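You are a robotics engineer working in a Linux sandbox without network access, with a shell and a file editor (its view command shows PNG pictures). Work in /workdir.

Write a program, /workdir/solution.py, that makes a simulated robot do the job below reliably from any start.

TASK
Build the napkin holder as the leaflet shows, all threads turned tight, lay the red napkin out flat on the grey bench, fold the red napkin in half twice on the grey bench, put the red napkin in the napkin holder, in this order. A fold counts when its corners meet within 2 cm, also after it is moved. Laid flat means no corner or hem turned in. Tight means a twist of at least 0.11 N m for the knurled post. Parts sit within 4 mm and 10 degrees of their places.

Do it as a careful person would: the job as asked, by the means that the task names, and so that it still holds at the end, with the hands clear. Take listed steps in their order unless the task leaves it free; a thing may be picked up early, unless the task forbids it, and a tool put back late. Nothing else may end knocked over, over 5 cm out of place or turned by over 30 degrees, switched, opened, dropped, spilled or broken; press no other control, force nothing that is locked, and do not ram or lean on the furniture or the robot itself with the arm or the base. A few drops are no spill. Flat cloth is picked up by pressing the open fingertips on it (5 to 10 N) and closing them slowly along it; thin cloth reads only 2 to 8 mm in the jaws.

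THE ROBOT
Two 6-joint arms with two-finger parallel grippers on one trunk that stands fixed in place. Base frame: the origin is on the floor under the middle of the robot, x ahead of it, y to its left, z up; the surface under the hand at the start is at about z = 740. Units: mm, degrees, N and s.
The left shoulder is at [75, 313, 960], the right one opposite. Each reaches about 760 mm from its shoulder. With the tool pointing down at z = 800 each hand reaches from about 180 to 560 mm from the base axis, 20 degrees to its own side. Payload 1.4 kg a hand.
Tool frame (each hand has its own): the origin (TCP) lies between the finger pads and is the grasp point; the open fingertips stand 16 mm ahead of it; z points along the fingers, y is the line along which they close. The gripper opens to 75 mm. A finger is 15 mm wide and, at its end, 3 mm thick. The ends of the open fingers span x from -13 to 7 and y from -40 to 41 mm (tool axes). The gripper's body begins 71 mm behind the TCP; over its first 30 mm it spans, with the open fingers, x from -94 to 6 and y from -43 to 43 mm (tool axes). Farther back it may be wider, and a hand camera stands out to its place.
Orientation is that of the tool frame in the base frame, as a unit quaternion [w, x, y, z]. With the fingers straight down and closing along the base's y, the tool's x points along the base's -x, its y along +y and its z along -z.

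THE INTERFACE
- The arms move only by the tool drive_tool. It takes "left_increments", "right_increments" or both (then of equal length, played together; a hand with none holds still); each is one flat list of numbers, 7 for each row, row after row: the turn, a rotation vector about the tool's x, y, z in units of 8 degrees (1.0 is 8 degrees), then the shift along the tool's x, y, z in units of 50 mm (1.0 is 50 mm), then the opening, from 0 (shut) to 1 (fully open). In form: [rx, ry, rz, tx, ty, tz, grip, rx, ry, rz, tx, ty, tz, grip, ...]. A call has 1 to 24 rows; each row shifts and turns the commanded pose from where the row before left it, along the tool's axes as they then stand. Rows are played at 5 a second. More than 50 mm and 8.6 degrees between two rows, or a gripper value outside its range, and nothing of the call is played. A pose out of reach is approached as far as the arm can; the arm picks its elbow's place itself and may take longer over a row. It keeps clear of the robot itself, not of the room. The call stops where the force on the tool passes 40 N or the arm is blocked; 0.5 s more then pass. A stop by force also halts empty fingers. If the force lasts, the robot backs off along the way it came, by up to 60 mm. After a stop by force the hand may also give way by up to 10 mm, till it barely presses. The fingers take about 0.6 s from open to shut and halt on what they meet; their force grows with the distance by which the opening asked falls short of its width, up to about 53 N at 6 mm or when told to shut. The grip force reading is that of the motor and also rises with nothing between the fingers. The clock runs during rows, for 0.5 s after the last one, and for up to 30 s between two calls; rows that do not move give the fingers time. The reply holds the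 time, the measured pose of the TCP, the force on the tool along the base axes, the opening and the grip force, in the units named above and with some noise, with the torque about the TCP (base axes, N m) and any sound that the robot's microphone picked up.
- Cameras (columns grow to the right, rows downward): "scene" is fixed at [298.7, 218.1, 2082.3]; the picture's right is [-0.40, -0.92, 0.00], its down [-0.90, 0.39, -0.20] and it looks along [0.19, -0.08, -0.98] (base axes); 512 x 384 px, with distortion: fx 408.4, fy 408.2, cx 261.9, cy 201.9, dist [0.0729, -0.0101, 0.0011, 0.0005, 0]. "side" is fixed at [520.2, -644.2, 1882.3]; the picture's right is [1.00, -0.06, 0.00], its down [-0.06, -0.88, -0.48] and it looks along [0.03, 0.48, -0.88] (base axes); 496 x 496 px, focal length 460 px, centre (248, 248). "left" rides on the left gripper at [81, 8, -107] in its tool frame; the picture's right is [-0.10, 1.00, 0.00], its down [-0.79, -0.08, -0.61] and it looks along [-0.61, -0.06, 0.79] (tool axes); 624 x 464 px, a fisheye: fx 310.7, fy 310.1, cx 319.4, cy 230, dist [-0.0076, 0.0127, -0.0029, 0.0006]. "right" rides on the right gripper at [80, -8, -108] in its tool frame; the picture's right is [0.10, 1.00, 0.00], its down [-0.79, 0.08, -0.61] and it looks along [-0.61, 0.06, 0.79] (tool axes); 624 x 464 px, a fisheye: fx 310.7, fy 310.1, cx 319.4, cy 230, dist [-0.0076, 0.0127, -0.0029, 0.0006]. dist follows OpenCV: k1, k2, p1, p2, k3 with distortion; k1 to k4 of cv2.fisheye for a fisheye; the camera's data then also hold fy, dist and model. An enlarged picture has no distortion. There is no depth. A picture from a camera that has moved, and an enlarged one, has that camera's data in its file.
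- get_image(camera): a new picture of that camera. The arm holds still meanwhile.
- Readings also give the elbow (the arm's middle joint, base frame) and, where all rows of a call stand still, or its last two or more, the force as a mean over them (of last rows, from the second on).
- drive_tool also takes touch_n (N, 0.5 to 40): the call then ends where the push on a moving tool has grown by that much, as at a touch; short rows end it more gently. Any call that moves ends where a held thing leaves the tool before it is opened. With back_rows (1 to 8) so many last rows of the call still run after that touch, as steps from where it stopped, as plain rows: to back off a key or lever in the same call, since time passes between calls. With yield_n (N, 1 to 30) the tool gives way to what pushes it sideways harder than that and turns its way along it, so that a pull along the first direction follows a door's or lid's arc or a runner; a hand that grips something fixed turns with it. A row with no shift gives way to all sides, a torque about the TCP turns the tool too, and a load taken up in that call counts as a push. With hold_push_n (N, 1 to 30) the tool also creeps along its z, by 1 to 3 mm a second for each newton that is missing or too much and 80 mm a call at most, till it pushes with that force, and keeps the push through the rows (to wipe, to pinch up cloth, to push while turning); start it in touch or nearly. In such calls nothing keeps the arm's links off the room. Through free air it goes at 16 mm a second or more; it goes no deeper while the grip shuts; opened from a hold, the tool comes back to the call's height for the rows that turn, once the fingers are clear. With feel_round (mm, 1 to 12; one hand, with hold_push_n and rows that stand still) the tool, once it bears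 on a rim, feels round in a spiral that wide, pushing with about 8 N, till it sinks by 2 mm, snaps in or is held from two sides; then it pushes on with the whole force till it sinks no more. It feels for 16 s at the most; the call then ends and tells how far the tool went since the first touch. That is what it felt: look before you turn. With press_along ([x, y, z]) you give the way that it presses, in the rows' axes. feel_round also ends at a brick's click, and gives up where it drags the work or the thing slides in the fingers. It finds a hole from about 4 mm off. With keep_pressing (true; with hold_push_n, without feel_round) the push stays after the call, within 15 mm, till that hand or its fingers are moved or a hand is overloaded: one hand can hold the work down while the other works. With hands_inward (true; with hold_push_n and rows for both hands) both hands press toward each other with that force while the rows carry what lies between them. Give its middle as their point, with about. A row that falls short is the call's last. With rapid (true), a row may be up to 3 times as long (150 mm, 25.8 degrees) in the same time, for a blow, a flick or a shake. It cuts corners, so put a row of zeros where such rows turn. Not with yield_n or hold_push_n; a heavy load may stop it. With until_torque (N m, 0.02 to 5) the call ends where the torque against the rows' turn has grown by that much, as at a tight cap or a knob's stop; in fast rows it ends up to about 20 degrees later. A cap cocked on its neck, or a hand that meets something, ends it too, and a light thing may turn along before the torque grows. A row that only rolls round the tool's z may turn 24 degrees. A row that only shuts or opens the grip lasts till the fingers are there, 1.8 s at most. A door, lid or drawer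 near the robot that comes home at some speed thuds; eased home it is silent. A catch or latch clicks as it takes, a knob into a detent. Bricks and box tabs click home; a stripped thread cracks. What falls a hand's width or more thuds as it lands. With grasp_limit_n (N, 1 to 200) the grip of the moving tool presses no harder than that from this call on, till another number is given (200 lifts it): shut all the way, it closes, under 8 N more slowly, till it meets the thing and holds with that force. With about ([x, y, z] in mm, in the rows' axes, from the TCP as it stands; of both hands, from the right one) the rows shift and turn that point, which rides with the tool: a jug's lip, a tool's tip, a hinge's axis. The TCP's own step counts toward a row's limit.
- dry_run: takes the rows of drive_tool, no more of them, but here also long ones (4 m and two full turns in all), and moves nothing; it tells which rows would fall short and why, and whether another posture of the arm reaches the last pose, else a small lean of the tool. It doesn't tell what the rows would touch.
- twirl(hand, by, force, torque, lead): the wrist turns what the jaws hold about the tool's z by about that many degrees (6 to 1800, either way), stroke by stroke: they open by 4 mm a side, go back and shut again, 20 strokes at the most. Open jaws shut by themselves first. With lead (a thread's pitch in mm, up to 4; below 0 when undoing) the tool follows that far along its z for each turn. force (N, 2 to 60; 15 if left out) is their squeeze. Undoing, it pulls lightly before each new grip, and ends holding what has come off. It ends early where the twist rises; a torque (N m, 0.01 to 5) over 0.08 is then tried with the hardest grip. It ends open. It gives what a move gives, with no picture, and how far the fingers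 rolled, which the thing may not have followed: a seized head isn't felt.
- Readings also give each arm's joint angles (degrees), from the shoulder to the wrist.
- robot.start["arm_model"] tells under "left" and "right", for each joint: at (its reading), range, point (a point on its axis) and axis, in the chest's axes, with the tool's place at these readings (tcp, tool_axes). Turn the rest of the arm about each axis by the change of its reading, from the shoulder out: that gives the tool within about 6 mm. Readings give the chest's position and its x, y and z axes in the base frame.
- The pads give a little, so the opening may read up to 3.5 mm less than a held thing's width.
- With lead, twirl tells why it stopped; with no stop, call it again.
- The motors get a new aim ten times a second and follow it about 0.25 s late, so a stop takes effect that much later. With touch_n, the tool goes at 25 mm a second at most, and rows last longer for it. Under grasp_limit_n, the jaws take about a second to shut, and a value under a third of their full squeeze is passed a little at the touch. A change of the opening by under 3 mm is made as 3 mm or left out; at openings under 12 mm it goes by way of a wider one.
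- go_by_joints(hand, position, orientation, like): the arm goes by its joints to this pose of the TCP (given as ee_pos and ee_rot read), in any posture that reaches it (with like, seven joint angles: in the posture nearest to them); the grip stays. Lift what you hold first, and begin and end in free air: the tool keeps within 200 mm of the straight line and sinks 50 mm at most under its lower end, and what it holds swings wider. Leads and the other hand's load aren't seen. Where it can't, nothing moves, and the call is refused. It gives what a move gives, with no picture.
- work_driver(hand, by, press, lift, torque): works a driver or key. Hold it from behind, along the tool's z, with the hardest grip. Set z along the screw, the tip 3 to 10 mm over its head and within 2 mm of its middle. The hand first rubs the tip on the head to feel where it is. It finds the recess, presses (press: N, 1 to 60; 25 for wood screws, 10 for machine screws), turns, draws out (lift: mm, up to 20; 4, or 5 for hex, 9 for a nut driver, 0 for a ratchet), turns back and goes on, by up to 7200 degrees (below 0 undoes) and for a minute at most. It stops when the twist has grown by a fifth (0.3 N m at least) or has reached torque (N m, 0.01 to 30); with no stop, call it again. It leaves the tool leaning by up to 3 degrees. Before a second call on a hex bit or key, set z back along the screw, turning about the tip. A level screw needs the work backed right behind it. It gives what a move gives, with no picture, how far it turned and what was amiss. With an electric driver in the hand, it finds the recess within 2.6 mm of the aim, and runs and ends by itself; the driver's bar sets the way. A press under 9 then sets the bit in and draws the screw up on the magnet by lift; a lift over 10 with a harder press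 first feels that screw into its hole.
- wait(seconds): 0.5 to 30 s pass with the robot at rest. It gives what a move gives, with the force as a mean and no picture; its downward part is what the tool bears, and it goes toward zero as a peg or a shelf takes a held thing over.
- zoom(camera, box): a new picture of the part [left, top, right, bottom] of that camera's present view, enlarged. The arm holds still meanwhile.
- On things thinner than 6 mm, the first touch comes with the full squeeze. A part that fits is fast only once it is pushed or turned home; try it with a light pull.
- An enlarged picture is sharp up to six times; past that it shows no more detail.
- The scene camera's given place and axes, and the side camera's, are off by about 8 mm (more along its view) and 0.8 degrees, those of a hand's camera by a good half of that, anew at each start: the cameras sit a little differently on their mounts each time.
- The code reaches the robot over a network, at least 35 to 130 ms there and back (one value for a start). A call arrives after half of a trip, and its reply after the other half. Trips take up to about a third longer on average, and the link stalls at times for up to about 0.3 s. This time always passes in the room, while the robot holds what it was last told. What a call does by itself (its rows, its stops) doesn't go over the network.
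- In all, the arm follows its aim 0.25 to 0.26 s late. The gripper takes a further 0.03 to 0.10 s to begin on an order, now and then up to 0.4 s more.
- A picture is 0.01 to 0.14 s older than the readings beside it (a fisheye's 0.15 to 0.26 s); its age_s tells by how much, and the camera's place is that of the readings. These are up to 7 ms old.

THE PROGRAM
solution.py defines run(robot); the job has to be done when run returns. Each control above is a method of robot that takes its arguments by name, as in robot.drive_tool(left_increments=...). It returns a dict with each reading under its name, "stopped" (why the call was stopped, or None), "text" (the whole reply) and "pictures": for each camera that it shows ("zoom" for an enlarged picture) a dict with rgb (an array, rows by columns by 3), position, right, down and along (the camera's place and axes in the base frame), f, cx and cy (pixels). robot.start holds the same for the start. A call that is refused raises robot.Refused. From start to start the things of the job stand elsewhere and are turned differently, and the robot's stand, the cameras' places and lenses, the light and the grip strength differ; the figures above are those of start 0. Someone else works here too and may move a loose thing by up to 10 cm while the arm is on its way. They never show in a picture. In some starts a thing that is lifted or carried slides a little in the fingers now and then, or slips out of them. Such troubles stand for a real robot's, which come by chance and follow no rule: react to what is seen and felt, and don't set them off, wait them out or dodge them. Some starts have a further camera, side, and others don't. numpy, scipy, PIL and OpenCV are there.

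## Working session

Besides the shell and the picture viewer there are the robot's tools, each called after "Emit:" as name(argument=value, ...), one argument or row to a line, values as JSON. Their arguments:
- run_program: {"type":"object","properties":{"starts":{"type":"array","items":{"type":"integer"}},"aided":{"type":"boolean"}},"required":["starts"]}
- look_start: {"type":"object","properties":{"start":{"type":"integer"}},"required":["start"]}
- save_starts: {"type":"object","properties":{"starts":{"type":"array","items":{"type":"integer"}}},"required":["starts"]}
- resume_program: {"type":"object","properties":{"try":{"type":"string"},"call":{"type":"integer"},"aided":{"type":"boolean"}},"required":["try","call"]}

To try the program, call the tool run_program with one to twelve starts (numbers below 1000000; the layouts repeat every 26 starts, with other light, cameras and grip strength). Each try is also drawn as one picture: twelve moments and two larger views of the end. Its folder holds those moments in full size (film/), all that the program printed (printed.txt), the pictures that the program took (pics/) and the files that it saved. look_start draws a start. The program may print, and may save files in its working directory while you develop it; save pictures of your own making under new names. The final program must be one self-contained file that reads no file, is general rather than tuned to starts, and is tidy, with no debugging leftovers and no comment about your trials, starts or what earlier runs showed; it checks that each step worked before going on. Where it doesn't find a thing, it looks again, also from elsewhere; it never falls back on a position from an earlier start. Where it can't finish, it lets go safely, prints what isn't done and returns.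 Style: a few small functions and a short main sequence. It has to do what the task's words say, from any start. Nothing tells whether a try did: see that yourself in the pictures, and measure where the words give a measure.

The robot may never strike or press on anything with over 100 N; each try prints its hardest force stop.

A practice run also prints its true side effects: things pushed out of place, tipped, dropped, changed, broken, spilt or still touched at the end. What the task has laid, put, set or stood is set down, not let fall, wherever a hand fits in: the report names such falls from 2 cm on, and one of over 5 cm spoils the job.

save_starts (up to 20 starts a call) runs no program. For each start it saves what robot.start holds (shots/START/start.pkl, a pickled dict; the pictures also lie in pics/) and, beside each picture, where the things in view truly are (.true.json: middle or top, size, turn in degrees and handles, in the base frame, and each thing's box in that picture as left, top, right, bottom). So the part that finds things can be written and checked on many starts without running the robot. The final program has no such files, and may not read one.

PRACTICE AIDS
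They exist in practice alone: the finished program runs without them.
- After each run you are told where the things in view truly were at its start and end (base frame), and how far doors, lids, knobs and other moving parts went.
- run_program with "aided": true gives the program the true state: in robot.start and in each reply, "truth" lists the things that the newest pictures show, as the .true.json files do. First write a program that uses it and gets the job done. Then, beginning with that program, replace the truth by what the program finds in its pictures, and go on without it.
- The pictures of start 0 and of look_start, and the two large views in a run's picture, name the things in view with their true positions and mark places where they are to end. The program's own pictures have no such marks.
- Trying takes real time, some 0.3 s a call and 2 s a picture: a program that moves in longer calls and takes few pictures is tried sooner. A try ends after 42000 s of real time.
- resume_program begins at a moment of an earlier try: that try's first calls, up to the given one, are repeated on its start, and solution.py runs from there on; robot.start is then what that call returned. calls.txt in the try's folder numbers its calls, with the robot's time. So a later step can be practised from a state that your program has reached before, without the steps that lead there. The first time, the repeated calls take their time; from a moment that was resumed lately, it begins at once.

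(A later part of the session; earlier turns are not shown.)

```bash
cd /workdir && cat src/g_cloth.py && cat tests/cloth_common.py && cat dev/devtail.py
```

```text
# ---------------------------------------------------------------- seeing the napkin

NAPKIN, CLOTH_Z = 375.0, BENCH_Z + 2
STRIPES, FIRST_STRIPE = 50.0, 38.5  # from stripe to stripe, and about how far the first is from a hem
Tip = collections.namedtuple("Tip", "place ways angle true")  # a kink of the outline; `true` is near 1 at a flat corner of the napkin


def redness(logs):
    """High on the napkin, low on its stripes, and about nil on grey and on wood."""
    return logs @ np.float32([1.0, -1.7, 0.7])


def square_to(way):
    return np.array([-way[1], way[0]])


def strip(start, way, steps, aside):
    """Points at steps along a way, each in a row that reaches aside."""
    return start + steps[:, None, None] * way + aside


def stripe_wave(reds, steps):
    """The stripes of a strip as a complex wave, whose angle tells where they lie."""
    profile = reds.mean(1)
    return (profile.mean() - profile) @ np.exp(2j * np.pi * steps / STRIPES)


def wave_shift(wave):
    return np.angle(wave) * STRIPES / (2 * np.pi)


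class Cloth:
    """The napkin as it lies in a plan of the bench."""

    def __init__(self, plan, grey):
        self.plan, cell = plan, plan.cell
        red = redness(plan.logs - grey)
        self.red = red = (red - np.median(red[plan.seen & (red < 0.2)])) * plan.seen
        strong = cv2.morphologyEx(np.uint8(red > 0.35), cv2.MORPH_OPEN, disc(3 / cell))
        mask = cv2.morphologyEx(strong, cv2.MORPH_CLOSE, disc(16 / cell)) | cv2.dilate(strong, disc(16 / cell)) & (red > 0.08)
        mask = np.uint8(cv2.GaussianBlur(np.float32(mask), (0, 0), 2 / cell) > 0.7)
        contour = max(cv2.findContours(mask, cv2.RETR_EXTERNAL, cv2.CHAIN_APPROX_NONE)[0], key=cv2.contourArea, default=None)
        require(contour is not None and cv2.contourArea(contour) * cell ** 2 > 8000, "the napkin is not in sight")
        self.mask = cv2.drawContours(np.zeros_like(mask), [contour], 0, 1, -1)
        self.depth = cv2.distanceTransform(self.mask, cv2.DIST_L2, 5) * cell
        self.share = self.mask.sum() * (cell / NAPKIN) ** 2
        self.centre = plan.place(np.argwhere(self.mask).mean(0))
        line = ndimage.gaussian_filter1d(plan.place(contour[:, 0, ::-1]), 1.5, axis=0, mode="wrap")
        gone = np.r_[0, np.cumsum(norm(np.diff(line, axis=0)))]
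        self.outline = np.stack([np.interp(np.arange(0, gone[-1]), gone, c) for c in line.T], -1)
        slope = sum(part * cv2.Sobel(cv2.GaussianBlur(red, (0, 0), 1.5 / cell), -1, *order) for part, order in ((1, (0, 1)), (1j, (1, 0))))
        self.weave = slope ** 4 / (np.abs(slope) ** 2 + 1e-6) * (self.depth > 5)

    def read(self, image, points):
        cells = self.plan.cells(points)[..., ::-1]
        return sample(np.float32(image), cells.reshape(len(cells), -1, 2)).reshape(cells.shape[:-1])

    def squareness(self, where, way):
        """From -1 to 1, how well the stripes in a part of the plan run along and across a direction."""
        weave = self.weave[where]
        return (weave.sum() / complex(*unit(way)) ** 4).real / (np.abs(weave).sum() + 1e-3)

    def tips(self, arm=26):
        ahead, behind = (unit(np.roll(self.outline, s, 0) - self.outline) for s in (-arm, arm))
        angles = np.degrees(np.arccos(np.clip((ahead * behind).sum(1), -1, 1)))
        angles[self.read(self.mask, self.outline + 8 * unit(ahead + behind)) < 0.5] = 180
        return [self.tip(i, angles[i]) for i in np.flatnonzero((angles == ndimage.minimum_filter1d(angles, arm, mode="wrap")) & (angles < 155))]

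    def tip(self, index, angle):
        sides = [np.take(self.outline, index + s * np.arange(8, 52), 0, mode="wrap") for s in (1, -1)]
        ways = np.array([unit(side[22:].mean(0) - side[:22].mean(0)) for side in sides])
        bent = max(np.ptp(side @ square_to(way)) for side, way in zip(sides, ways))
        place = sides[0].mean(0) + ways[0] * np.linalg.lstsq(np.c_[ways[0], -ways[1]], sides[1].mean(0) - sides[0].mean(0), rcond=None)[0][0]
        stripes = self.squareness(norm(self.plan.points[..., :2] - place) < 70, turn(Z, 45)[:2, :2] @ ways.sum(0))
        steps = np.arange(12, 12 + STRIPES)
        tucks = [wave_shift(stripe_wave(self.read(self.red, strip(place, way, steps, steps[::4, None] * other)), steps - FIRST_STRIPE)) for way, other in (ways, ways[::-1])]
        flaws = np.array([abs(ways[0] @ ways[1]) / 0.35, bent / 7, norm(place - self.outline[index]) / 12, (1 - stripes) / 0.7, *np.divide(tucks, 9)])
        return Tip(place if flaws[2] < 0.7 else self.outline[index], ways, angle, float(np.exp(-(flaws ** 4).sum())))

    def rectangle(self):
        """The pose of the smallest rectangle round the napkin, with y along its longer sides, and its size."""
        middle, size, angle = cv2.minAreaRect(np.float32(self.outline))
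        return flat_pose(*middle, angle + 90 * (size[0] > size[1])), np.sort(size)


def find_napkin(room):
    """Look at the napkin from above, with the hands out of the way."""
    park(room, *room.rig.hands)
    wide = room.rig.overview()
    outline = Cloth(bench_plan(room, wide, CLOTH_Z, 2.0), room.grey).outline
    low, high = outline.min(0) - 30, outline.max(0) + 30
    near = room.rig.zoom(wide, box(*zip(low, high), (CLOTH_Z,)))
    return Cloth(Plan(near, CLOTH_Z, low, high, 1.0), room.grey)


def seen_shift(hand, cloth, place, guess, reach=18):
    """How far the hand's own camera finds the cloth round a place from where the plan has it."""
    view = hand.picture()
    plan = Plan(view, CLOTH_Z, place + guess[:2] - 64, place + guess[:2] + 64, 1.0)
    valid = plan.seen & ~shaded(plan, view, place_balls(hand.pose, hand_balls(hand.width)[:-8]))
    points = np.dstack(np.mgrid[:128 + 2 * reach, :128 + 2 * reach]) + plan.low - reach - guess[:2]
    scores = cv2.matchTemplate(cloth.read(cloth.red, points), cv2.GaussianBlur(redness(plan.logs), (0, 0), 1.5), cv2.TM_CCOEFF_NORMED, mask=np.uint8(valid))
    best = np.unravel_index(np.nan_to_num(scores).argmax(), scores.shape)
    print("   seen", hand.name, reach - np.array(best), scores[best], valid.mean())
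    return guess + np.r_[reach - np.array(best), 0.0] * (scores[best] > 0.75)


def off_middle(hand, cloth, pinch, drawn):
    """By the stripes in the hand's picture, how far along its closing way the jaws stand from the cloth's point that is to be pinched.
    The cloth has been drawn in from each side by about `drawn`."""
    view, tip, steps = hand.picture(), carry(hand.pose, FINGERTIPS)[:2], 27 + hand.width / 2 + np.arange(STRIPES)
    aside = np.arange(0, 16, 2)[:, None] * square_to(pinch.closing) * np.sign(square_to(pinch.closing) @ (cloth.centre - pinch.place))
    pulls = []
    for way in (pinch.closing, -pinch.closing):
        pixels = view.project(np.pad(strip(tip, way, steps, aside), [(0, 0), (0, 0), (0, 1)], constant_values=CLOTH_Z))
        seen = stripe_wave(redness(np.log(sample(view.rgb, pixels) + 20.0)), steps)
        planned = stripe_wave(cloth.read(cloth.red, strip(pinch.place, way, steps + drawn, aside)), steps)
        pulls.append(wave_shift(planned / seen))
    return (pulls[0] - pulls[1]) / 2
def loose_blocks(room):
    """dev: unassembled parts as obstacles, from the truth"""
    out = []
    for t in room.rig.robot.truth:
        if 'centre' in t and t['name'] in ('wire rail', 'name plate', 'knurled post'):
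            half = {'wire rail': (5, 85, 72), 'name plate': (40, 5, 50), 'knurled post': (22, 22, 30)}[t['name']]
            out.append(Block(flat_pose(*(np.array(t['centre']) + room.off)[:2], t['yaw']), half))
    return out
def unbuilt(robot):
    room = surveyed(robot); park(room, *room.rig.hands); find_clutter(room); room.heap = []
    room.clutter += loose_blocks(room)
    return room
_zoom = Rig.zoom
def _zoom2(s, *a, **k):
    s.last_zoom = _zoom(s, *a, **k); return s.last_zoom
Rig.zoom = _zoom2
def look(room, name):
    c = find_napkin(room); z = room.rig.last_zoom
    z.truth = things(room.rig, 'red napkin'); z.grey = room.grey; z.off = room.off; keep(z, name); c.view = z; c.name = name
    c.open = z.truth[0]['lies_open'] if z.truth else -1; c.tc = np.array(z.truth[0]['own_corners']) + room.off if z.truth else np.zeros((4, 3))
    checkpoint(room, name); clock(room, f'{name} open {c.open} share {c.share:.2f}')
    return c
def mark(c, d):
    p = [g[1].place for g in d.grips.values()]; c.view.marks = [(p[0], p[-1])] + [(g[1].place - 19 * g[1].closing, g[1].place + 19 * g[1].closing) for g in d.grips.values()]; keep(c.view, c.name)
    print('   plan', round(d.cost), [(h.name, at(t[0])[:2].round().tolist(), round(heading(t[0][:3, 0])), [round(float(np.degrees(np.arccos(-p[2, 2])))) for p in t[[0, 6, -1]]]) for h, t in {h: d.tools(h, *g, d.span)[0] for h, g in d.grips.items()}.items()], at(d.end).round())
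def gaps(tc): return [round(float(norm(tc[a] - tc[b]))) for a, b in itertools.combinations(range(4), 2)]
def relink(room):
    for p in room.parts: p.kind = {'post': POST, 'rail': RAIL}.get(p.kind.name, PLATE); p.balls = p.kind.balls
tag = ['']
def snap(room, name, cams):
    for cam in cams:
        if cam == 'side' and cam not in room.rig.robot.start['pictures'] and not getattr(room, 'side', True): continue
        try: v = room.rig.picture(cam) if cam == 'side' else getattr(room.rig, cam).picture()
        except Exception: continue
        v.truth = things(room.rig, 'red napkin'); v.off = room.off; v.hands = [(h.pose, h.width) for h in room.rig.hands]; keep(v, f'{tag[0]}_{name}_{cam}')
def offs(d, tc):
    """corners in the frame of the drape's end, rounded"""
    return carry(inv(d.end), tc).round().astype(int).tolist() if len(tc) else None
def tcs(room):
    t = things(room.rig, 'red napkin'); return np.array(t[0]['own_corners']) + room.off if t else np.zeros((0, 3))
def watch_hang(d):
    if tag[0][:1] in 'fs': snap(d.room, 'hang', ['side']); print('   hang', offs(d, tcs(d.room)))
def watch_down(d):
    if tag[0][:1] in 'fs': snap(d.room, 'down', ['side']); print('   down', offs(d, tcs(d.room)))
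def pair_gaps(tc): return sorted(gaps(tc))
def folds(room, c, story):
    room.mishaps = 0; tag[0] = 'f1'
    d = plan_fold(room, c); mark(c, d); d.play(c)
    c = look(room, 'f1'); story.append(f'f1 {pair_gaps(c.tc)[:2]} {c.rectangle()[1].round()}'); print('   laid', offs(d, c.tc))
    return fold2(room, c, story)
def fold2(room, c, story):
    s = plan_turn(room, c); s.play(c)
    c = look(room, 't'); story.append(f't {pair_gaps(c.tc)[:2]}'); tag[0] = 'f2'
    d = plan_fold(room, c, s.opened); mark(c, d); d.width -= 4; d.play(c)
    c = look(room, 'f2'); story.append(f'f2 {pair_gaps(c.tc)[-1]} {c.rectangle()[1].round()}'); print('   laid', offs(d, c.tc))
    return c
def stow_test(room, c, story, k, opened, into=None):
    tag[0] = f's{k}'; held = unit(c.tc.mean(0)[:2] - c.centre) * (1 if opened else -1)
    d = plan_stow(room, c, held, flat_pose(390, 0, 0, CLOTH_Z) if into is None else into); mark(c, d); d.play(c)
    c = look(room, f's{k}'); story.append(f'{"O" if opened else "C"} {pair_gaps(c.tc)[-1]} {c.rectangle()[1].round()}'); print('   laid', offs(d, c.tc))
    return c
def run_no(): return int(_os.getcwd().split('/')[-1].split('_')[0])


import pickle as _pk, time as _tm
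np.set_printoptions(precision=1, suppress=True, linewidth=170)
class _Log:
    """dev wrapper: records every call"""
    def __init__(s, robot):
        s._r = robot; s.start = robot.start; s.Refused = robot.Refused; s.n = 0; s.last = robot.start; s.truth = robot.start.get('truth', [])
        s.f = open('calls.pkl', 'wb'); _pk.dump(('start', {}, robot.start), s.f); s.t0 = _tm.time()
    def __getattr__(s, name):
        def call(**k):
            r = getattr(s._r, name)(**k); s.n += 1; s.last = r
            if 'truth' in r: s.truth = r['truth']
            _pk.dump((name, k, r), s.f); s.f.flush()
            if r.get('stopped'): print('   [%d stopped] %s' % (s.n, r['stopped'][:150]))
            for key in r:
                if 'sound' in key or 'heard' in key: print('   [%d %s] %s' % (s.n, key, r[key]))
            return r
        return call
def things(rig, name):
    return [t for t in rig.robot.truth if t['name'] == name]
class _P(_pk.Pickler):
    def persistent_id(s, o):
        if isinstance(o, _Log): return 'robot'
        if isinstance(o, type) and globals().get(o.__name__) is o: return 'G:' + o.__name__
    def reducer_override(s, o):
        if globals().get(type(o).__name__) is type(o) and not isinstance(o, _Log):
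            d = dict(o.__dict__)
            if isinstance(o, View): d['tones'] = {}
            return (object.__new__, (type(o),), d)
        return NotImplemented
def checkpoint(room, name, extra=None):
    n = room.rig.robot.n
    with open(f'ck_{n}.pkl', 'wb') as f: _P(f).dump((room, extra, n))
    print(f'[checkpoint {name}: call {n}]')
def restore(robot, run, n):
    class U(_pk.Unpickler):
        def persistent_load(s, i): return robot if i == 'robot' else globals()[i[2:]]
    room, extra, robot.n = U(open(f'/workdir/runs/{run}/ck_{n}.pkl', 'rb')).load()
    return room, extra
def keep(view, name):
    cv2.imwrite(name + '.png', view.rgb[..., ::-1])
    d = {k: v for k, v in view.__dict__.items() if k not in ('tones', 'hand')}; d['hand'] = view.hand.name if view.hand else None
    _pk.dump(d, open(name + '.pk', 'wb'))
import os as _os
def start_no(): return int(_os.getcwd().split('start')[-1].split('_')[0])
def surveyed(robot):
    """dev: survey with cache per start number"""
    path = f'/workdir/cache/{start_no()}.pkl'
    room = Room(robot); rig = room.rig
    if _os.path.exists(path):
        d = _pk.load(open(path, 'rb'))
        room.bench, room.holder, room.board, rig.scene_pose = d['room']
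        for h in rig.hands: h.offsets, h.base, h.mount = d[h.name]
        for h in rig.hands: h.follow(h.arc(rest_pose(h)) + [rest_pose(h)])
    else:
        survey(room)
        _pk.dump({'room': (room.bench, room.holder, room.board, rig.scene_pose), **{h.name: (h.offsets, h.base, h.mount) for h in rig.hands}}, open(path, 'wb'))
    robot.get_image(camera='scene')
    t = [t for t in robot.truth if t['name'] == 'napkin holder' and 'centre' in t]
    b = [t for t in robot.truth if t['name'] == 'rail board']
    room.off = np.zeros(3)
    if t: room.off[:2] = (at(room.holder) - t[0]['centre'])[:2] if not b else ((at(room.holder) - t[0]['centre'] + at(room.board) - b[0]['centre']) / 2)[:2]
    return room
def true_corners(room):
    room.rig.robot.get_image(camera='scene')
    n = things(room.rig, 'red napkin')[0]
    return np.array(n['own_corners']) + room.off, n['lies_open']
def see(room, name=None, low=(180, -330), high=(760, 400)):
    rig = room.rig; v = rig.overview()
    if not hasattr(room, 'grey'):
        P = Plan(v, 740, (0, -900), (1000, 600), 10.0); room.grey = np.median(P.logs[P.seen & within(P.points, room.bench, BENCH_SIZE / 2)], 0)
    z = rig.zoom(v, box((low[0], high[0]), (low[1], high[1]), (740,)))
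    z.truth = [t for t in rig.robot.truth if t['name'] == 'red napkin']; z.grey = room.grey; z.off = room.off
    if name: keep(z, name)
    return Cloth(room, z)
def clock(room, what):
    print(f'{what}: sim {room.rig.reply["time"]:.0f} real {_tm.time() - room.rig.robot.t0:.0f} call {room.rig.robot.n}')
import traceback as _tb, builtins as _bi
_logf = open('log.txt', 'w')
def print(*a, **k):
    _bi.print(*a, file=_logf, flush=True)
def say(*a):
    print(*a); _bi.print(*a)
def guard(f):
    def run(robot):
        try: f(_Log(robot))
        except Exception as e:
            print(_tb.format_exc()); say('EXC', repr(e)[:150], [f'{x.name}:{x.lineno}' for x in _tb.extract_tb(e.__traceback__)[-4:]])
    return run
_tn = [0]
def trace(sights, name):
    sights = sights if isinstance(sights, list) else [sights]
    for v in {id(s.view): s.view for s in sights}.values():
        im = v.rgb.copy()
        for s in sights:
            if s.view is not v: continue
            for u in v.pixels(s.contour(4.0)[0]): cv2.circle(im, tuple(int(a * 16) for a in u), 14, (255, 0, 255), -1, cv2.LINE_AA, 4)
            if len(s.rays):
                for u, o in zip(v.pixels(s.rays), np.abs(s.misses()) < 2.5 * s.noise): cv2.circle(im, tuple(int(a * 16) for a in u), 14, (0, 255, 0) if o else (255, 0, 0), -1, cv2.LINE_AA, 4)
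        cv2.putText(im, f'{_tn[0]} {name}', (4, v.size[1] - 8), 0, 0.7, (255, 255, 0), 2)
        cv2.imwrite(f't{_tn[0]:03d}.jpg', im[..., ::-1]); print(f'   t{_tn[0]} {name}'); _tn[0] += 1
def truth_of(room, part):
    name = {'post': 'knurled post', 'rail': 'wire rail'}.get(part.kind.name, part.kind.name)
    c = [t for t in things(room.rig, name) if 'centre' in t]
    if not c: return 'no truth'
    t = min(c, key=lambda t: norm(t['centre'] - part.middle))
    return f"err {part.middle - t['centre'] - getattr(room, 'off', 0)} tilt {np.degrees(np.arccos(part.pose[2, 2])):.0f}/{t['tilt']}"
def truth_at(room, part, seat):
    name = {'post': 'knurled post', 'rail': 'wire rail'}.get(part.kind.name, part.kind.name)
    c = [t for t in things(room.rig, name) if 'centre' in t]; H = [t for t in things(room.rig, 'napkin holder') if 'centre' in t]
    if not c or not H: return 'no truth'
    t = min(c, key=lambda t: norm(t['centre'] - part.middle)); H = flat_pose(*H[0]['centre'][:2], H[0]['yaw'])
    S = min(H @ part.seat @ part.kind.turns, key=lambda s: apart(s, seat)[1])
    return f"E {carry(inv(seat), part.middle) - carry(inv(S), t['centre'])} tilt {np.degrees(np.arccos((inv(seat) @ part.pose)[2, 2])):.0f}/{t['tilt']}"
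```

```bash
cd /workdir && cat src/b_robot.py src/c_plan.py
```

```text
# ---------------------------------------------------------------- moving the arms

JAW_SPAN = 75.0
JOINT_STIFFNESS = np.array([1.2, 1.2, 1.2, 0.3, 0.2, 0.2])  # N m per degree
FLEX = 0.35  # mm per N by which the arm bends beyond its motors


class Hand:
    """One arm. Poses are true ones: the motors' readings corrected by `offsets` and `base`."""

    def __init__(self, rig, name, side):
        self.rig, self.name, self.side = rig, name, side
        self.offsets, self.base = np.zeros(6), np.zeros(3)
        self.update(rig.robot.start)
        self.command = self.read.copy()
        self.opening = self.width
        self.mount = inv(self.read) @ View(rig.robot.start["pictures"][name]).pose
        self.part = self.grip = self.grasp = None

    def update(self, reply):
        w, x, y, z = reply[self.name + "_ee_rot"]
        self.read = pose(reply[self.name + "_ee_pos"], Rotation.from_quat([x, y, z, w]).as_matrix())
        self.width = reply[self.name + "_grip_width"]
        self.force = np.array(reply.get(self.name + "_mean force", reply[self.name + "_wrist_force"]))

    def true(self, read):
        q = inverse(self.side, read)
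        return moved(forward(self.side, q + self.offsets) @ inv(forward(self.side, q)) @ read, self.base)

    def motors(self, tool):
        """What the motors read at one or many true poses."""
        q = self.joints(tool)
        return forward(self.side, q) @ inv(forward(self.side, q + self.offsets)) @ moved(tool, -self.base)

    def joints(self, tools):
        """Motor angles for one or many true poses."""
        tools = np.array(tools)
        tools[..., :3, 3] -= self.base
        return inverse(self.side, tools) - self.offsets

    def slack(self, tools):
        return joint_slack(self.joints(tools))

    @property
    def pose(self):
        return self.true(self.read)

    @property
    def aim(self):
        return self.true(self.command)

    def line(self, goal, step=45.0, start=None):
        """Poses along the straight way to the goal."""
        start = self.aim if start is None else start
        length, angle = apart(start, goal)
        count = int(max(1, np.ceil(length / step), np.ceil(angle / 7.5)))
        return [blend(start, goal, (i + 1) / count) for i in range(count)]

    def arc(self, goal, start=None):
        """Poses along the way on which all joints turn evenly."""
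        start = self.aim if start is None else start
        q0, q1 = self.joints(start), self.joints(goal)
        count = max(2, int(np.abs(q1 - q0).max() / 7))
        while True:
            path = [moved(forward(self.side, q + self.offsets), self.base) for q in np.linspace(q0, q1, count + 1)]
            steps = np.array([apart(a, b) for a, b in zip(path, path[1:])]).max(0) / [45, 7.5]
            if steps.max() <= 1:
                return path[1:]
            count = max(count + 1, int(count * steps.max()))

    def rows(self, path):
        """Turn (pose, opening) pairs into increments, and advance the commanded pose."""
        out = []
        for goal, opening in path:
            if self.slack(goal) < -8:
                raise Mishap(f"the {self.name} hand cannot reach {at(goal).round()}")
            command = self.motors(goal)
            step = untwist(inv(self.command) @ command)
            out += [*(step[3:] / 8), *(step[:3] / 50), np.clip(opening / JAW_SPAN, 0, 1)]
            self.command, self.opening = command, opening
        return [float(v) for v in out]

    def follow(self, poses, opening=None, **options):
        opening = self.opening if opening is None else opening
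        return self.rig.drive({self: [(p, opening) for p in poses]}, **options)

    def go(self, goal, step=45.0, opening=None, **options):
        return self.follow(self.line(goal, step), opening, **options)

    def nudge(self, by, step=45.0, **options):
        return self.go(moved(self.aim, by), step, **options)

    def jaws(self, opening, **options):
        """Set the opening and give the fingers time."""
        self.follow([self.aim] * 2, opening, **options)
        return self.width

    def settle(self, goal, within=1.0, tries=5):
        return self.rig.settle({self: goal}, within, tries)

    def corrected(self, goal, gain=0.8, most=18.0):
        """The aim that should bring the soft joints from where they rest to the goal."""
        q = self.joints(self.aim) + gain * (self.joints(goal) - self.joints(self.pose))
        aim = moved(forward(self.side, q + self.offsets), self.base) if joint_slack(q) > 0 else goal
        return aim if apart(aim, goal)[0] < most else goal

    def pushing(self, tool, force, point=(0, 0, 0)):
        """The aim that makes the soft joints bear on something at this pose with a force at a point of the tool."""
        q = self.joints(tool) + self.offsets
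        ways = [carry(forward(self.side, q + 0.01 * e) - forward(self.side, q), point) for e in np.eye(6)]
        torques = np.array(ways) @ force / np.radians(0.01) / 1000
        return moved(forward(self.side, q + torques / JOINT_STIFFNESS), self.base)

    def picture(self):
        return self.mounted(self.rig.picture(self.name))

    def mounted(self, view):
        view.hand, view.tool, view.width = self, self.pose, self.width
        view.pose = view.tool @ self.mount
        return view


class Rig:
    """The robot with both hands and its cameras."""

    def __init__(self, robot):
        self.robot = robot
        self.left, self.right = Hand(self, "left", 1), Hand(self, "right", -1)
        self.hands = (self.left, self.right)
        self.scene_pose = View(robot.start["pictures"]["scene"]).pose
        self.heard = ""

    def other(self, hand):
        return self.left if hand is self.right else self.right

    def update(self, reply):
        for hand in self.hands:
            hand.update(reply)
            if hand.part is not None:
                hand.part.pose = hand.pose @ hand.grasp
        self.reply = reply
        self.heard += reply.get("heard") or ""
        return reply

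    def drive(self, paths, **options):
        """Play (pose, opening) pairs for one or both hands; returns why they were cut short, if they were."""
        count = max(len(path) for path in paths.values())
        paths = {hand: [(hand.aim, None)] + path + path[-1:] * (count - len(path)) for hand, path in paths.items()}
        longest = np.array([47.0, 8.1]) * (3 if options.get("rapid") else 1)
        cuts = np.max([[np.ceil(apart(a, b) / longest + 1e-6).max() for (a, _), (b, _) in zip(path, path[1:])] for path in paths.values()], 0)
        paths = {hand: [(blend(a, b, (i + 1) / n), opening) for (a, _), (b, opening), n in zip(path, path[1:], cuts) for i in range(int(n))]
                 for hand, path in paths.items()}
        for first in range(0, int(cuts.sum()), 24):
            rows = {hand.name + "_increments": hand.rows(path[first:first + 24]) for hand, path in paths.items()}
            reply = self.update(self.robot.drive_tool(**rows, **options))
            if reply["stopped"] or "hand out of reach" in reply["text"]:
                for hand in paths:
                    hand.command = hand.read.copy()
                return reply["stopped"] or "out of reach"
        return None

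    def settle(self, goals, within=1.0, tries=5):
        """Correct the aims till the hands rest at their goals."""
        for _ in range(tries):
            off = {hand: goal for hand, goal in goals.items()
                   if np.any(np.array(apart(hand.pose, goal)) > [within, 0.5 * within])}
            if not off:
                break
            self.drive({hand: [(p, hand.opening) for p in hand.line(hand.corrected(goal))] for hand, goal in off.items()})

    def picture(self, camera):
        return View(self.robot.get_image(camera=camera)["pictures"][camera])

    def overview(self):
        view = self.picture("scene")
        view.pose = self.scene_pose
        return view

    def zoom(self, view, points, least=80):
        """An enlarged picture of the part of a view that holds the points."""
        pixels = np.clip(view.project(points), 0, view.size)
        half = np.maximum(np.ptp(pixels, axis=0) / 2 + 6, least / 2 * view.size / view.size.max())
        half = np.minimum(half, view.size / 2)
        middle = np.clip((pixels.min(0) + pixels.max(0)) / 2, half, view.size - half)
        corners = [int(round(v)) for v in np.r_[middle - half, middle + half]]
        camera = view.hand.name if view.hand else "scene"
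        near = View(self.robot.zoom(camera=camera, box=corners)["pictures"]["zoom"])
        near.pose, near.hand, near.tool, near.width = view.pose, view.hand, view.tool, view.width
        return near


# ---------------------------------------------------------------- the room, and ways through it

TRUNK = [Block(shift(0, 0, 822), (148, 420, 22), 21), Block(shift(0, 0, 1000), (0, 0, 600), 45)]
TRUNK += [Block(shift(60, y, 900), (0, 0, 80), 68) for y in (-300, 300)]


class Room:
    """What is known of the bench and the things on it."""

    def __init__(self, robot):
        self.rig = Rig(robot)
        self.bench = self.holder = self.board = None
        self.parts, self.heap, self.clutter = [], [], []
        self.mishaps, self.chance = 0, np.random.default_rng(0)

    def whims(self, shape):
        """Random additions to the scores of plans, so that after mishaps other plans get their turn."""
        return self.chance.normal(0, min(self.mishaps, 4), shape)

    def fixtures(self):
        """The bench, and walls that may stand beside and behind it."""
        x, y = BENCH_SIZE / 2
        return [Block(self.bench @ shift(z=-200), (x, y, 200)), Block(self.bench @ shift(y=y + 215), (2000, 200, 2000)),
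                Block(self.bench @ shift(x=x + 200), (200, 2000, 2000))]

    def obstacles(self, without=()):
        blocks = self.fixtures() + self.heap + self.clutter
        if self.holder is not None:
            blocks += [Block(self.holder, (HOLDER_HALF, HOLDER_HALF, HOLDER_TOP)), Block(self.board, (*BOARD_HALF, BOARD_TOP))]
            blocks += [capsule(*carry(self.board, [(x, y, 5), (x, y, 24)]), 8) for x in (-35, 35) for y in (-22, 140)]
            blocks += [capsule(*carry(self.holder, [(x, y, 5), (x, y, SOCKET_TOP - 6)]), 7)
                       for x in (-SOCKET_X, SOCKET_X) for y in (-SOCKET_Y, SOCKET_Y)]
            blocks += [Block(self.holder @ shift(y=SLOT_Y), (39, 6, SLOT_TOP)), Block(self.board @ shift(y=-128), (24, 7, 22))]
            blocks += [Block(self.holder @ shift(x, STUD_Y), (0, 0, STUD_TOP - 3), 3) for x in (-STUD_X, STUD_X)]
            blocks += [Block(self.board @ shift(x, -75), (0, 0, 16), 3) for x in (-41, 41)]
        for part in self.parts:
            if part not in without and part.pose is not None:
                blocks += part.blocks()
        return blocks

    def clearance(self, hand, tools, width=None, without=(), other=None, load=True):
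        """For each tool pose, the least distance from the hand and its load to anything else."""
        tools = np.asarray(tools).reshape(-1, 4, 4)
        balls = hand_balls(hand.opening if width is None else width)
        if hand.part is not None and load:
            balls = np.r_[balls, place_balls(hand.grasp, hand.part.balls)]
        points, least = place_balls(tools, balls)[..., :3], trunk_gap(hand, tools, balls)
        for block in self.obstacles([*without, hand.part]):
            near = norm(tools[:, :3, 3] - block.centre) < block.reach + 340
            if near.any():
                least[near] = np.minimum(least[near], (block.distance(points[near]) - balls[:, 3]).min(1))
        partner = self.rig.other(hand)
        if other is not False:
            theirs = arm_balls(partner, partner.aim if other is None else other) + [0, 0, 0, 20]
            theirs = theirs[theirs[:, 3] > 29]
            least = np.minimum(least, (norm(points[:, balls[:, 3] > 9, None] - theirs[:, :3])
                                       - balls[balls[:, 3] > 9, 3:] - theirs[:, 3]).min((1, 2)))
        return least


def place_balls(poses, balls):
    """Balls carried by one or many poses."""
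    centres = balls[:, :3] @ np.swapaxes(poses[..., :3, :3], -1, -2) + poses[..., None, :3, 3]
    return np.concatenate([centres, np.broadcast_to(balls[:, 3:], (*centres.shape[:-1], 1))], -1)


def trunk_gap(hand, tools, balls):
    """The room left to the robot's own trunk, which it keeps clear of by its motors' readings."""
    points = place_balls(hand.motors(tools), balls)[..., :3]
    return np.min([block.distance(points) - balls[:, 3] for block in TRUNK], (0, -1))


def ball_gap(a, b):
    """The least distance from one or many sets of balls to another."""
    return (norm(a[..., None, :3] - b[:, :3]) - a[..., None, 3] - b[:, 3]).min((-1, -2))


def arm_balls(hand, tool, width=None):
    upper, fore, wrist, _ = arm_frames(hand.side, hand.joints(tool))
    links = np.r_[np.linspace(at(upper), at(fore), 5), np.linspace(at(fore), at(wrist), 5)]
    return np.r_[place_balls(tool, hand_balls(hand.opening if width is None else width)), np.c_[links, np.full(10, 64.0)]]


def route(room, hand, goal, margin):
    """A free way through the air to the goal, as poses."""
    start = hand.aim
    ends = room.clearance(hand, [start, goal])
    best, best_gap = None, -np.inf
    aside, chance = hand.side * 110 * Y + 40 * Z, room.chance
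    ways = [(0, 0, 0), (50 * Z, 50 * Z, 0), (0, 90 * Z, 0), (90 * Z, 0, 0), (110 * Z, 110 * Z, 0), (0, aside, 0), (aside, 0, 0), (aside, aside, 0),
            (-80 * start[:3, 2], 0, 0), (0, -80 * goal[:3, 2], 0), (-80 * start[:3, 2], -80 * goal[:3, 2], 0), (60 * Z, 60 * Z, 1), (0, 0, 1)]
    ways += [(chance.normal(aside / 3, 60) * (i % 3 != 0), chance.normal(aside / 3, 60) * (i % 3 != 1), i % 2) for i in range(90)]
    for leave, arrive, by_home in ways:
        stops = [moved(start, leave), *[rest_pose(hand)] * by_home, moved(goal, arrive)]
        if np.any(hand.slack(stops) < np.minimum(0.5, hand.slack([start, *[start] * by_home, goal]) - 0.1)):
            continue
        path = hand.line(stops[0]) if np.any(leave) else []
        for a, b in zip(stops, stops[1:]):
            path += hand.arc(b, a)
        path += hand.line(goal, start=stops[-1]) if np.any(arrive) else []
        dense = [blend(a, b, share) for a, b in zip([start] + path, path) for share in (0.5, 1.0)]
        gone = np.array([[apart(p, end)[0] for end in (start, goal)] for p in dense])
        wanted = np.minimum(margin, (ends - 2 + 0.15 * gone).min(1))
        gap = (room.clearance(hand, dense) - wanted).min()
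        if gap > best_gap:
            best, best_gap = path, gap
        if gap >= 0:
            break
    if best_gap < 4 - margin:
        raise Mishap(f"no free way for the {hand.name} hand to {at(goal).round()}")
    return best


def travel(room, hand, goal, opening=None):
    """Move a hand through the air; where it is held up, it tries a wider way."""
    if np.any(np.array(apart(hand.aim, hand.pose)) > (30, 10)):
        hand.command = hand.read.copy()
    for margin in (12, 30, 50):
        path = route(room, hand, goal, margin)
        hand.follow(path + path[-1:], opening)
        if np.all(np.array(apart(hand.pose, goal)) < np.array((9, 2.2)) * (1 if margin == 12 else 1.6)):
            return
        hand.command = hand.read.copy()
    raise Mishap(f"the {hand.name} hand is blocked")


def rest_pose(hand):
    return shift(290, 340 * hand.side, 960) @ DOWN


def park_pose(room, hand):
    """A pose far to the hand's own side, clear of the walls."""
    for y, yaw in ((470, 30), (470, 0), (445, 0), (420, 0), (395, 0), (370, 0)):
        tool = shift(200, y * hand.side, 980) @ turn(Z, yaw * hand.side) @ DOWN
        balls = place_balls(tool, hand_balls(JAW_SPAN))
        if min((wall.distance(balls[:, :3]) - balls[:, 3]).min() for wall in room.fixtures()) > 20:
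            break
    return tool


def park(room, *hands):
    """Move hands out of the scene camera's way."""
    for hand in hands:
        if apart(hand.aim, park_pose(room, hand))[0] > 15:
            travel(room, hand, park_pose(room, hand))


def attitudes(tilts=(0, 15, 30, 45), step=15):
    """Tool orientations that lean from straight down by the given angles."""
    leans = [np.eye(4)] * (0 in tilts) + [turn(turn(Z, a)[:3, 0], t) for t in tilts if t for a in range(0, 360, 30)]
    return np.array([lean @ turn(Z, yaw) @ DOWN for lean in leans for yaw in range(0, 360, step)])


ATTITUDES = attitudes((0, 15, 30, 45, 60, 75))


def lookouts(room, hand, point, distances, lowest=850.0, gaze=(-0.3, 0, 1)):
    """Free, reachable tool poses whose camera has the point in the open part of its picture."""
    tools = np.concatenate([ATTITUDES] * len(distances))
    sight = np.repeat(distances, len(ATTITUDES))[:, None] * unit(gaze) + at(hand.mount)
    tools[:, :3, 3] = point - np.einsum("nij,nj->ni", tools[:, :3, :3], sight)
    tools = tools[(hand.slack(tools) > 5) & (tools[:, 2, 3] > lowest)]
    return tools[room.clearance(hand, tools, JAW_SPAN if hand.part is None else None) > 25] if len(tools) else tools


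def gaze_of(hand, tools, point):
    return unit(point - (tools @ hand.mount)[..., :3, 3])


def look_at(room, hand, point, distance, along=-Z, lowest=850.0):
    """Move a hand's camera so that it sees the point along about the given direction."""
    for stretch in (1.0, 1.3, 1.7, 2.3):
        tools = lookouts(room, hand, point, [distance * stretch], lowest)
        if len(tools):
            effort = np.abs(hand.joints(tools) - hand.joints(hand.aim)).sum(1)
            travel(room, hand, tools[np.argmax(gaze_of(hand, tools, point) @ unit(along) - effort / 1500)])
            return hand.picture()
    raise Mishap(f"the {hand.name} hand cannot look at {point.round()}")
```

```bash
cd /workdir && sed -n 1,330p src/f_assemble.py
```

```text
# ---------------------------------------------------------------- taking parts and passing them on

LOOK_BACK = 70.0
RUN_IN = (0.0, 12.0, 30.0, LOOK_BACK)
MEETING_PLACES = box((340, 410), (-50, 30, 110), (870, 920))
ALL_ATTITUDES = attitudes(range(0, 106, 15))
SCREW_SQUEEZE, TIGHT = 36.0, 0.19  # N, and N m


def backed(tools, by):
    return tools @ shift(z=-by)


def seat_margins(room, part, grips):
    """For each turn of a part and each of some grips, the margin of reach and room at its seat."""
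    hand, kind = room.rig.right, part.kind
    tools = (room.holder @ part.seat @ kind.turns)[:, None] @ grips
    slack = np.minimum(hand.slack(tools), hand.slack(moved(tools, 45 * Z)))
    gaps = room.clearance(hand, tools, kind.widths[0] + 12, [part], other=False, load=False)
    return np.minimum(slack, 3 * gaps.reshape(slack.shape))


def seating_grips(room, part):
    """The numbers of the grips with which the right hand can seat a part, and how good each is."""
    grips = part.kind.grips[:part.kind.last]
    margins = seat_margins(room, part, grips).max(0)
    numbers = np.flatnonzero(margins > min(4, margins.max() - 6))
    askew = 40 * (1 + grips[:, 2, 2]) + 25 * np.abs(grips[:, 2, 1] - 0.13) + np.abs(grips[:, 1, 3]) / 5
    return numbers, (np.minimum(margins, 8) - askew)[numbers]


def gaps_beside(kind, grasp, width, numbers):
    """For some grips, the least gap to a hand that holds the part, while the one comes in and the other goes."""
    grips, taken = grasp @ kind.grips[numbers], kind.widths[0]
    moments = [(backed(grips, b), taken + 12, width) for b in RUN_IN] + [(grips, taken, width)]
    moments += [(shift(z=b) @ grips, taken, width + 10) for b in (0, 15, 40)]
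    return np.min([ball_gap(place_balls(tools, hand_balls(theirs)), hand_balls(mine)) for tools, theirs, mine in moments], 0)


def plan_meeting(room, giver, part, grasp, width, numbers, merits):
    """The best (score, giver's pose, taker's grip) for passing a part on."""
    taker, kind = room.rig.other(giver), part.kind
    gaps = gaps_beside(kind, grasp, width, numbers)
    wide = gaps > np.clip(gaps.max() - 2, -2, 4)
    numbers, merits = numbers[wide], (merits + np.minimum(gaps, 9) + 0.6 * np.minimum(gaps, 18) - 12)[wide]
    best = (-np.inf, None, None)
    tools = (np.array([pose(p) for p in MEETING_PLACES])[:, None] @ ALL_ATTITUDES).reshape(-1, 4, 4) @ pose(-carry(grasp, kind.middle))
    own = np.minimum(giver.slack(tools), giver.slack(backed(tools, 50)))
    tools, own = tools[own > 7][::2], own[own > 7][::2]
    theirs = (tools @ grasp)[:, None] @ kind.grips[numbers]
    slack = np.minimum(own[:, None], np.minimum(taker.slack(theirs), taker.slack(backed(theirs, LOOK_BACK))))
    downward = -(theirs @ taker.mount)[..., 2, 2]
    scores = np.where(slack > 4, np.minimum(slack, 14) + merits + 8 * downward + room.whims(slack.shape), -np.inf)
    for i, k in zip(*np.unravel_index(np.argsort(-scores, None)[:400:5], scores.shape)):
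        if scores[i, k] <= best[0]:
            break
        mine, look = arm_balls(giver, tools[i], width), backed(theirs[i, k], LOOK_BACK)
        big = mine[mine[:, 3] > 15]
        gap = min(ball_gap(balls[balls[:, 3] > 15], big) for balls in (arm_balls(taker, t, JAW_SPAN) for t in (theirs[i, k], look)))
        gap = min(gap, ball_gap(place_balls(backed(look, 50), hand_balls(JAW_SPAN)), big) - 20)
        gap = min(gap, room.clearance(giver, [tools[i], backed(tools[i], 50)], other=False, load=False).min() - 10,
                  room.clearance(taker, [theirs[i, k], look], JAW_SPAN, [part], other=False).min() - 10)
        middle = carry(tools[i] @ grasp, kind.middle)
        behind = middle + np.outer(np.arange(30, 330, 25), unit(middle - at(look @ taker.mount)))
        backdrop = min(ball_gap(np.c_[behind, np.zeros(len(behind))], big), *(block.distance(behind).min() for block in TRUNK))
        score = scores[i, k] + min(gap - 12, 0) + 0.3 * min(backdrop - 30, 0)
        if gap > 2 and score > best[0]:
            best = (score, tools[i], numbers[k])
    return best


def pick_margins(room, hand, part, without=()):
    """For each of a part's grips, the margin of reach and room where the part lies, and the opening to come with."""
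    kind = part.kind
    tools = part.pose @ kind.grips
    slack = np.minimum(hand.slack(tools) - 2, np.minimum(hand.slack(backed(tools, LOOK_BACK)), hand.slack(moved(tools, 50 * Z))))
    margins, openings = np.full(len(tools), -np.inf), kind.widths + 14
    for width, spare in itertools.product(set(kind.widths), (14, 8)):
        some = np.flatnonzero((kind.widths == width) & (slack > 1) & (tools[:, 2, 2] < -0.3))
        moments = [(0, 0), (0, width)] + [(b, width + (spare if b < LOOK_BACK else 30)) for b in RUN_IN]
        gaps = np.min([room.clearance(hand, backed(tools[some], b), opening, [part, *without], other=False) - 0.1 * b for b, opening in moments], 0)
        margin = np.minimum(np.minimum(0.7 * slack[some], 2 * gaps + 4), 6) - (14 - spare) / 3 - 2 * (kind.depths[some] > 11)
        openings[some] = np.where(margin > margins[some], width + spare, openings[some])
        margins[some] = np.maximum(margin, margins[some])
    return margins, openings


def choose_pick(room, hand, part, wanted):
    """The best (score, grip, opening) for picking a part up, so that it can go on to one of the wanted grips of the right hand."""
    kind, (numbers, merits) = part.kind, wanted
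    margins, openings = pick_margins(room, hand, part)
    scores = np.where(margins > -2 - 2 * room.mishaps, margins - 2 * (part.pose @ kind.grips)[:, 2, 2] + room.whims(len(margins)) / 3, -np.inf)
    if norm(at(hand.aim) - part.middle) < 150:
        scores -= np.array([apart(hand.aim, t) for t in backed(part.pose @ kind.grips, LOOK_BACK)]) @ (1 / 40, 1 / 12)
    best, tried = (-np.inf, None, None), 0
    for n in np.argsort(-scores):
        if scores[n] <= best[0] or tried == 12:
            break
        score = scores[n] - 9 * (hand is room.rig.left or n not in numbers)
        if hand is room.rig.left and gaps_beside(kind, inv(kind.grips[n]), kind.widths[n], numbers).max() > 6:
            tried += 1
            score += np.clip(plan_meeting(room, hand, part, inv(kind.grips[n]), kind.widths[n], numbers, merits)[0] / 4 + 2, 0, 9)
        if score > best[0]:
            best = (score, n, openings[n])
    return best


def run_in(hand, tool, opening):
    """Go the last of the way to a grip along the fingers."""
    hand.go(backed(tool, 28), opening=opening)
    hand.settle(backed(tool, 28), 1.5, 3)
    hand.go(hand.aim @ shift(z=26), 9)
    hand.settle(tool, 0.8, 4)


def close_on(room, hand, part, number, opening):
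    tool, width = part.pose @ part.kind.grips[number], part.kind.widths[number]
    run_in(hand, tool, opening)
    if apart(hand.pose, tool)[0] > 7 or not width - 5 < hand.jaws(0) < width + 3:
        hand.jaws(opening)
        hand.go(backed(tool, LOOK_BACK))
        raise Mishap(f"the {hand.name} hand missed a {part.kind.name}")
    grasp, part.on_board = inv(hand.pose) @ part.pose, False
    hand.part, hand.grip, hand.grasp = part, number, shift(y=-carry(grasp, at(part.kind.grips[number]))[1]) @ grasp


def lift_out(room, hand, part, in_stands):
    """Lift a gripped part, and return the way. One that lies under something is drawn out sideways; one in stands is rocked so as not to jam."""
    ways = [[70 * Z]]
    if abs(part.pose[2, 2]) < 0.6:
        ways += [[5 * Z, 5 * Z + far * turn(Z, a)[:3, 0], 70 * Z + far * turn(Z, a)[:3, 0]] for far in (15, 35, 60) for a in range(0, 360, 30)]

    def path(way):
        stops = [hand.aim] + [moved(hand.aim, by) for by in way]
        return [p for a, b in zip(stops, stops[1:]) for p in hand.line(b, 9, a)]

    def merit(way):
        poses = np.array(path(way))
        gaps = room.clearance(hand, moved(poses, 3 * Z), hand.width, other=False)
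        return np.minimum(gaps - 2.5, 0).sum() + np.minimum(hand.slack(poses), 0).sum() - 0.1 * len(poses)

    poses = [hand.aim] + path(max(ways, key=merit))
    rocking = [moved(hand.aim, 1.8 * i * Z) @ turn(Y, 2.5 * np.sin(i * np.pi / 2)) for i in range(1, 17)]
    hand.follow(rocking + poses[4:] if in_stands else poses[1:])
    return poses


def swung(rail, view):
    """The pose of a held rail, which may have swung round its bar and slid along it between the fingers."""
    light = np.log(cv2.GaussianBlur(view.rgb.astype(np.float32), (0, 0), 1).mean(-1) + 20)
    backdrop, hand = cv2.morphologyEx(light, cv2.MORPH_CLOSE, disc(17)), np.zeros(light.shape, np.uint8)
    for solid in gripper(view.width):
        cv2.fillConvexPoly(hand, cv2.convexHull(np.int32(view.project(carry(view.tool, solid.points)))), 1)
    thin = (np.clip(2 * (backdrop - light), 0, 1) - 0.5) * np.clip(2 * (backdrop - np.median(light[hand > 0])) - 0.7, 0, 1) * (hand == 0)
    wire = np.concatenate([np.linspace(a, b, int(norm(b - a)), endpoint=False) for a, b in zip(WIRE, WIRE[1:])])

    def changed(swing, slide):
        return rail.pose @ shift(0, slide, 56) @ turn(Y, swing) @ shift(z=-56)

    def merit(change):
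        cells = view.project(carry(changed(*change), wire))
        cells = cells[view.inside(cells)]
        column, row = cells[np.unique(cells // 7 @ (1, 1000), return_index=True)[1]].round().astype(int).T
        return thin[row, column].sum() - min(abs(change[0]) / 7, 2.5) - abs(change[1]) / 16

    return changed(*max(itertools.product(range(-135, 136, 3), range(-30, 31, 2)), key=merit))


def check_grasp(room, hand):
    """See how the part sits in the fingers; tells whether that is about as it was taken."""
    part = hand.part
    if hand.width < 1:
        hand.part = None
        raise Mishap(f"a {part.kind.name} slipped out of the {hand.name} hand")
    view, best = hand.picture(), 0.0
    if part.kind is RAIL:
        part.pose = swung(part, view)
        hand.grasp = inv(hand.pose) @ part.pose
    for mm in (2, 7):
        share, found = match(room, part, enlarge(room, view, part, 2 * mm + 3), (mm, 0.5, mm), (3, 2.5 * mm, 3), hand.pose)
        best = max(best, share)
        if share > 0.62:
            part.pose, hand.grasp = found, inv(hand.pose) @ found
            break
    return best > 0.38


def grounded(room, part, view):
    """A part's pose, slid along the line of sight to the height at which it must lie or stand."""
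    resting = room.board @ part.stand if part.on_board else bedded(room, part.kind, part.pose)
    ray = part.middle - at(view.pose)
    return moved(part.pose, ray * np.clip(carry(resting, part.kind.middle)[2] - part.middle[2], -3, 3) / min(ray[2], -0.6 * norm(ray)))


def look_closely(room, part, view):
    """The pose of a part that a hand is about to take; None if it lies elsewhere nearby, where it is then noted."""
    share, board = sight_board(room, view) if part.on_board else (0, None)
    last = part.pose
    for part.pose, mm in ([(board @ part.stand, 6)] if share > 0.7 else []) + [(last, 6), (last, 14)]:
        if measure(room, part, view, (mm, mm, mm / 2), 8):
            return grounded(room, part, view)
    require(not part.on_board and spot(room, part, view, view), f"a {part.kind.name} is not where it was")


def take(room, hand, part, number, opening):
    """Grip a part and lift it; see that it comes up, and that the parts board does not."""
    in_stands = part.on_board and part.kind is RAIL
    close_on(room, hand, part, number, opening)
    way = lift_out(room, hand, part, in_stands)
    if not check_grasp(room, hand) or (in_stands and sight_board(room, hand.picture())[0] < 0.66):
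        hand.follow(way[::-1])
        release(room, hand)
        raise Mishap(f"a {part.kind.name} does not come up as it should")


def pick_up(room, part):
    """Take a loose part with the hand that can best."""
    wanted, seen = seating_grips(room, part), None
    for _ in range(4):
        if seen is None:
            hand = max(room.rig.hands, key=lambda h: choose_pick(room, h, part, wanted)[0] + 1.5 * room.whims(None))
            park(room, room.rig.other(hand))
        score, number, opening = choose_pick(room, hand, part, wanted)
        print("   pick", hand.name, score, number, opening)
        require(number is not None, f"no hand can get at a {part.kind.name}")
        look = backed(part.pose @ part.kind.grips[number], LOOK_BACK)
        if seen is not None and np.all(np.array(apart(look, hand.pose)) < (25, 17)):
            part.pose = seen
            return take(room, hand, part, number, opening)
        travel(room, hand, look, opening + 16)
        seen = look_closely(room, part, hand.picture())
        if not part.on_board and part.pose[2, 2] < 0.9:
            part.pose = bedded(room, part.kind, part.pose)
    raise Mishap(f"a {part.kind.name} does not lie still")


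def first_to_take(room, part):
    """The part itself, or a rail that stands so close over it that the fingers do not get at it."""
    def margin(*without):
        return max(pick_margins(room, hand, part, without)[0].max() for hand in room.rig.hands)

    rails = [p for p in room.parts if p.kind is RAIL and p.on_board and part.kind is POST]
    if rails and (now := margin()) < min(room.mishaps, 4) - 1:
        return max([(now + 3, part)] + [(margin(rail), rail) for rail in rails], key=lambda option: option[0])[1]
    return part


def release(room, hand, spare=10.0):
    hand.part = None
    hand.jaws(hand.width + spare, grasp_limit_n=200)
    hand.go(backed(hand.aim, 45))


def put_down(room, hand):
    """Lay the held part on an open spot of the bench, toward the left hand's side, and see how it has come to lie."""
    part = hand.part
    balls = np.r_[hand_balls(hand.width + 10), place_balls(hand.grasp, part.balls)]
    tools = ATTITUDES.copy()
    tools[:, :2, 3] = -(tools @ hand.grasp @ pose(part.kind.middle))[:, :2, 3]
    tools[:, 2, 3] = BENCH_Z + 3 - (place_balls(tools, balls) @ [0, 0, 1, -1]).min(1)
    heights = (tools @ hand.grasp @ pose(part.kind.middle))[:, 2, 3]
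    spots = box(range(240, 561, 40), range(-440, 481, 40), (0,))
    tools = np.concatenate([moved(tools[heights < heights.min() + 6], spot) for spot in spots[within(spots, room.bench, BENCH_SIZE / 2 - 70)]])
    tools = tools[np.minimum(hand.slack(tools), hand.slack(backed(tools, 45))) > 4]
    points = place_balls(tools @ hand.grasp, part.balls[::3])[..., :3]
    free = np.min([block.distance(points) for block in TRUNK + room.obstacles([part])[len(room.fixtures()):]], (0, 2))
    for tool in tools[np.argsort(norm(tools[:, :2, 3] - (380, 200)) / 12 - np.minimum(free, 55) + room.whims(len(tools)))[:600]]:
        if room.clearance(hand, moved(tool, 12 * Z), hand.width + 10, other=False)[0] > 12:
            park(room, room.rig.other(hand))
            travel(room, hand, moved(tool, 30 * Z))
            hand.settle(tool, 1.5)
            release(room, hand)
            return search(room, part)
    raise Mishap(f"there is no room to put a {part.kind.name} down")


def pass_on(room, part):
    """Give a part from the left hand to the right, in a grip that can seat it."""
    giver, taker = room.rig.hands
    score, tool, number = plan_meeting(room, giver, part, giver.grasp, giver.width, *seating_grips(room, part))
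    print("   meeting", score, number)
    if tool is None:
        return put_down(room, giver)
    park(room, taker)
    travel(room, giver, tool)
    require(check_grasp(room, giver), f"a {part.kind.name} has shifted in the left hand")
    opening = part.kind.widths[number] + 12
    travel(room, taker, backed(part.pose @ part.kind.grips[number], LOOK_BACK), opening + 20)
    giver.part = None
    try:
        if giver.width < 1 or not measure(room, part, taker.picture(), 6, 1.5):
            raise Mishap(f"the right hand does not see the {part.kind.name}")
        close_on(room, taker, part, number, opening)
        if giver.jaws(giver.width + 10) < giver.opening - 4:
            giver.jaws(0)
            release(room, taker)
            raise Mishap("the fingers of the two hands are in each other's way")
    except Mishap:
        giver.part = part
        raise
    giver.go(backed(giver.aim, 50))
    park(room, giver)


# ---------------------------------------------------------------- seating the parts

def sight_holder(room, view, hiding=(), reaches=NEAR_SEARCH):
    """The holder's pose as a hand's camera sees it, and that sight."""
    camera, holder = [view.tool, view.hand.mount], Unknown(room.holder, (reaches[0] / 3,) * 2 + (2,), (0.5, 0.5, reaches[0] / 10))
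    hiding = own_hand(view, camera) + [([holder, p.seat], p.kind.solids) for p in room.parts if p.fast] + list(hiding)
    sight = Sight(view, camera, [holder], HOLDER, hiding)
    share = fit([sight], [holder], reaches)
    trace(sight, f"holder {share:.2f}")
    if share < 0.55:
        raise Mishap("the holder is not where it was")
    place_holder(room, holder.value)
    return holder, sight


def watch(room, part, seat):
    """Bring the left hand's camera to see a seat from the side, which the right hand's sees from above."""
    left, right = room.rig.hands
    point = carry(seat, (0, 0, 30))
    tools = lookouts(room, left, point, (330, 400, 480, 580, 700), 815)
    gazes, ranges = gaze_of(left, tools, point), norm((tools @ left.mount)[:, :3, 3] - point)
    sideways = 1 if part.kind is POST else np.minimum(np.abs(gazes @ seat[:3, 0]), 0.75)
    merits = sideways - np.abs(gazes[:, 2] + 0.4) - ranges / 600 - np.abs(left.joints(tools) - left.joints(left.aim)).sum(1) / 3000
    for tool in tools[np.argsort(-merits)[:60:15]]:
```

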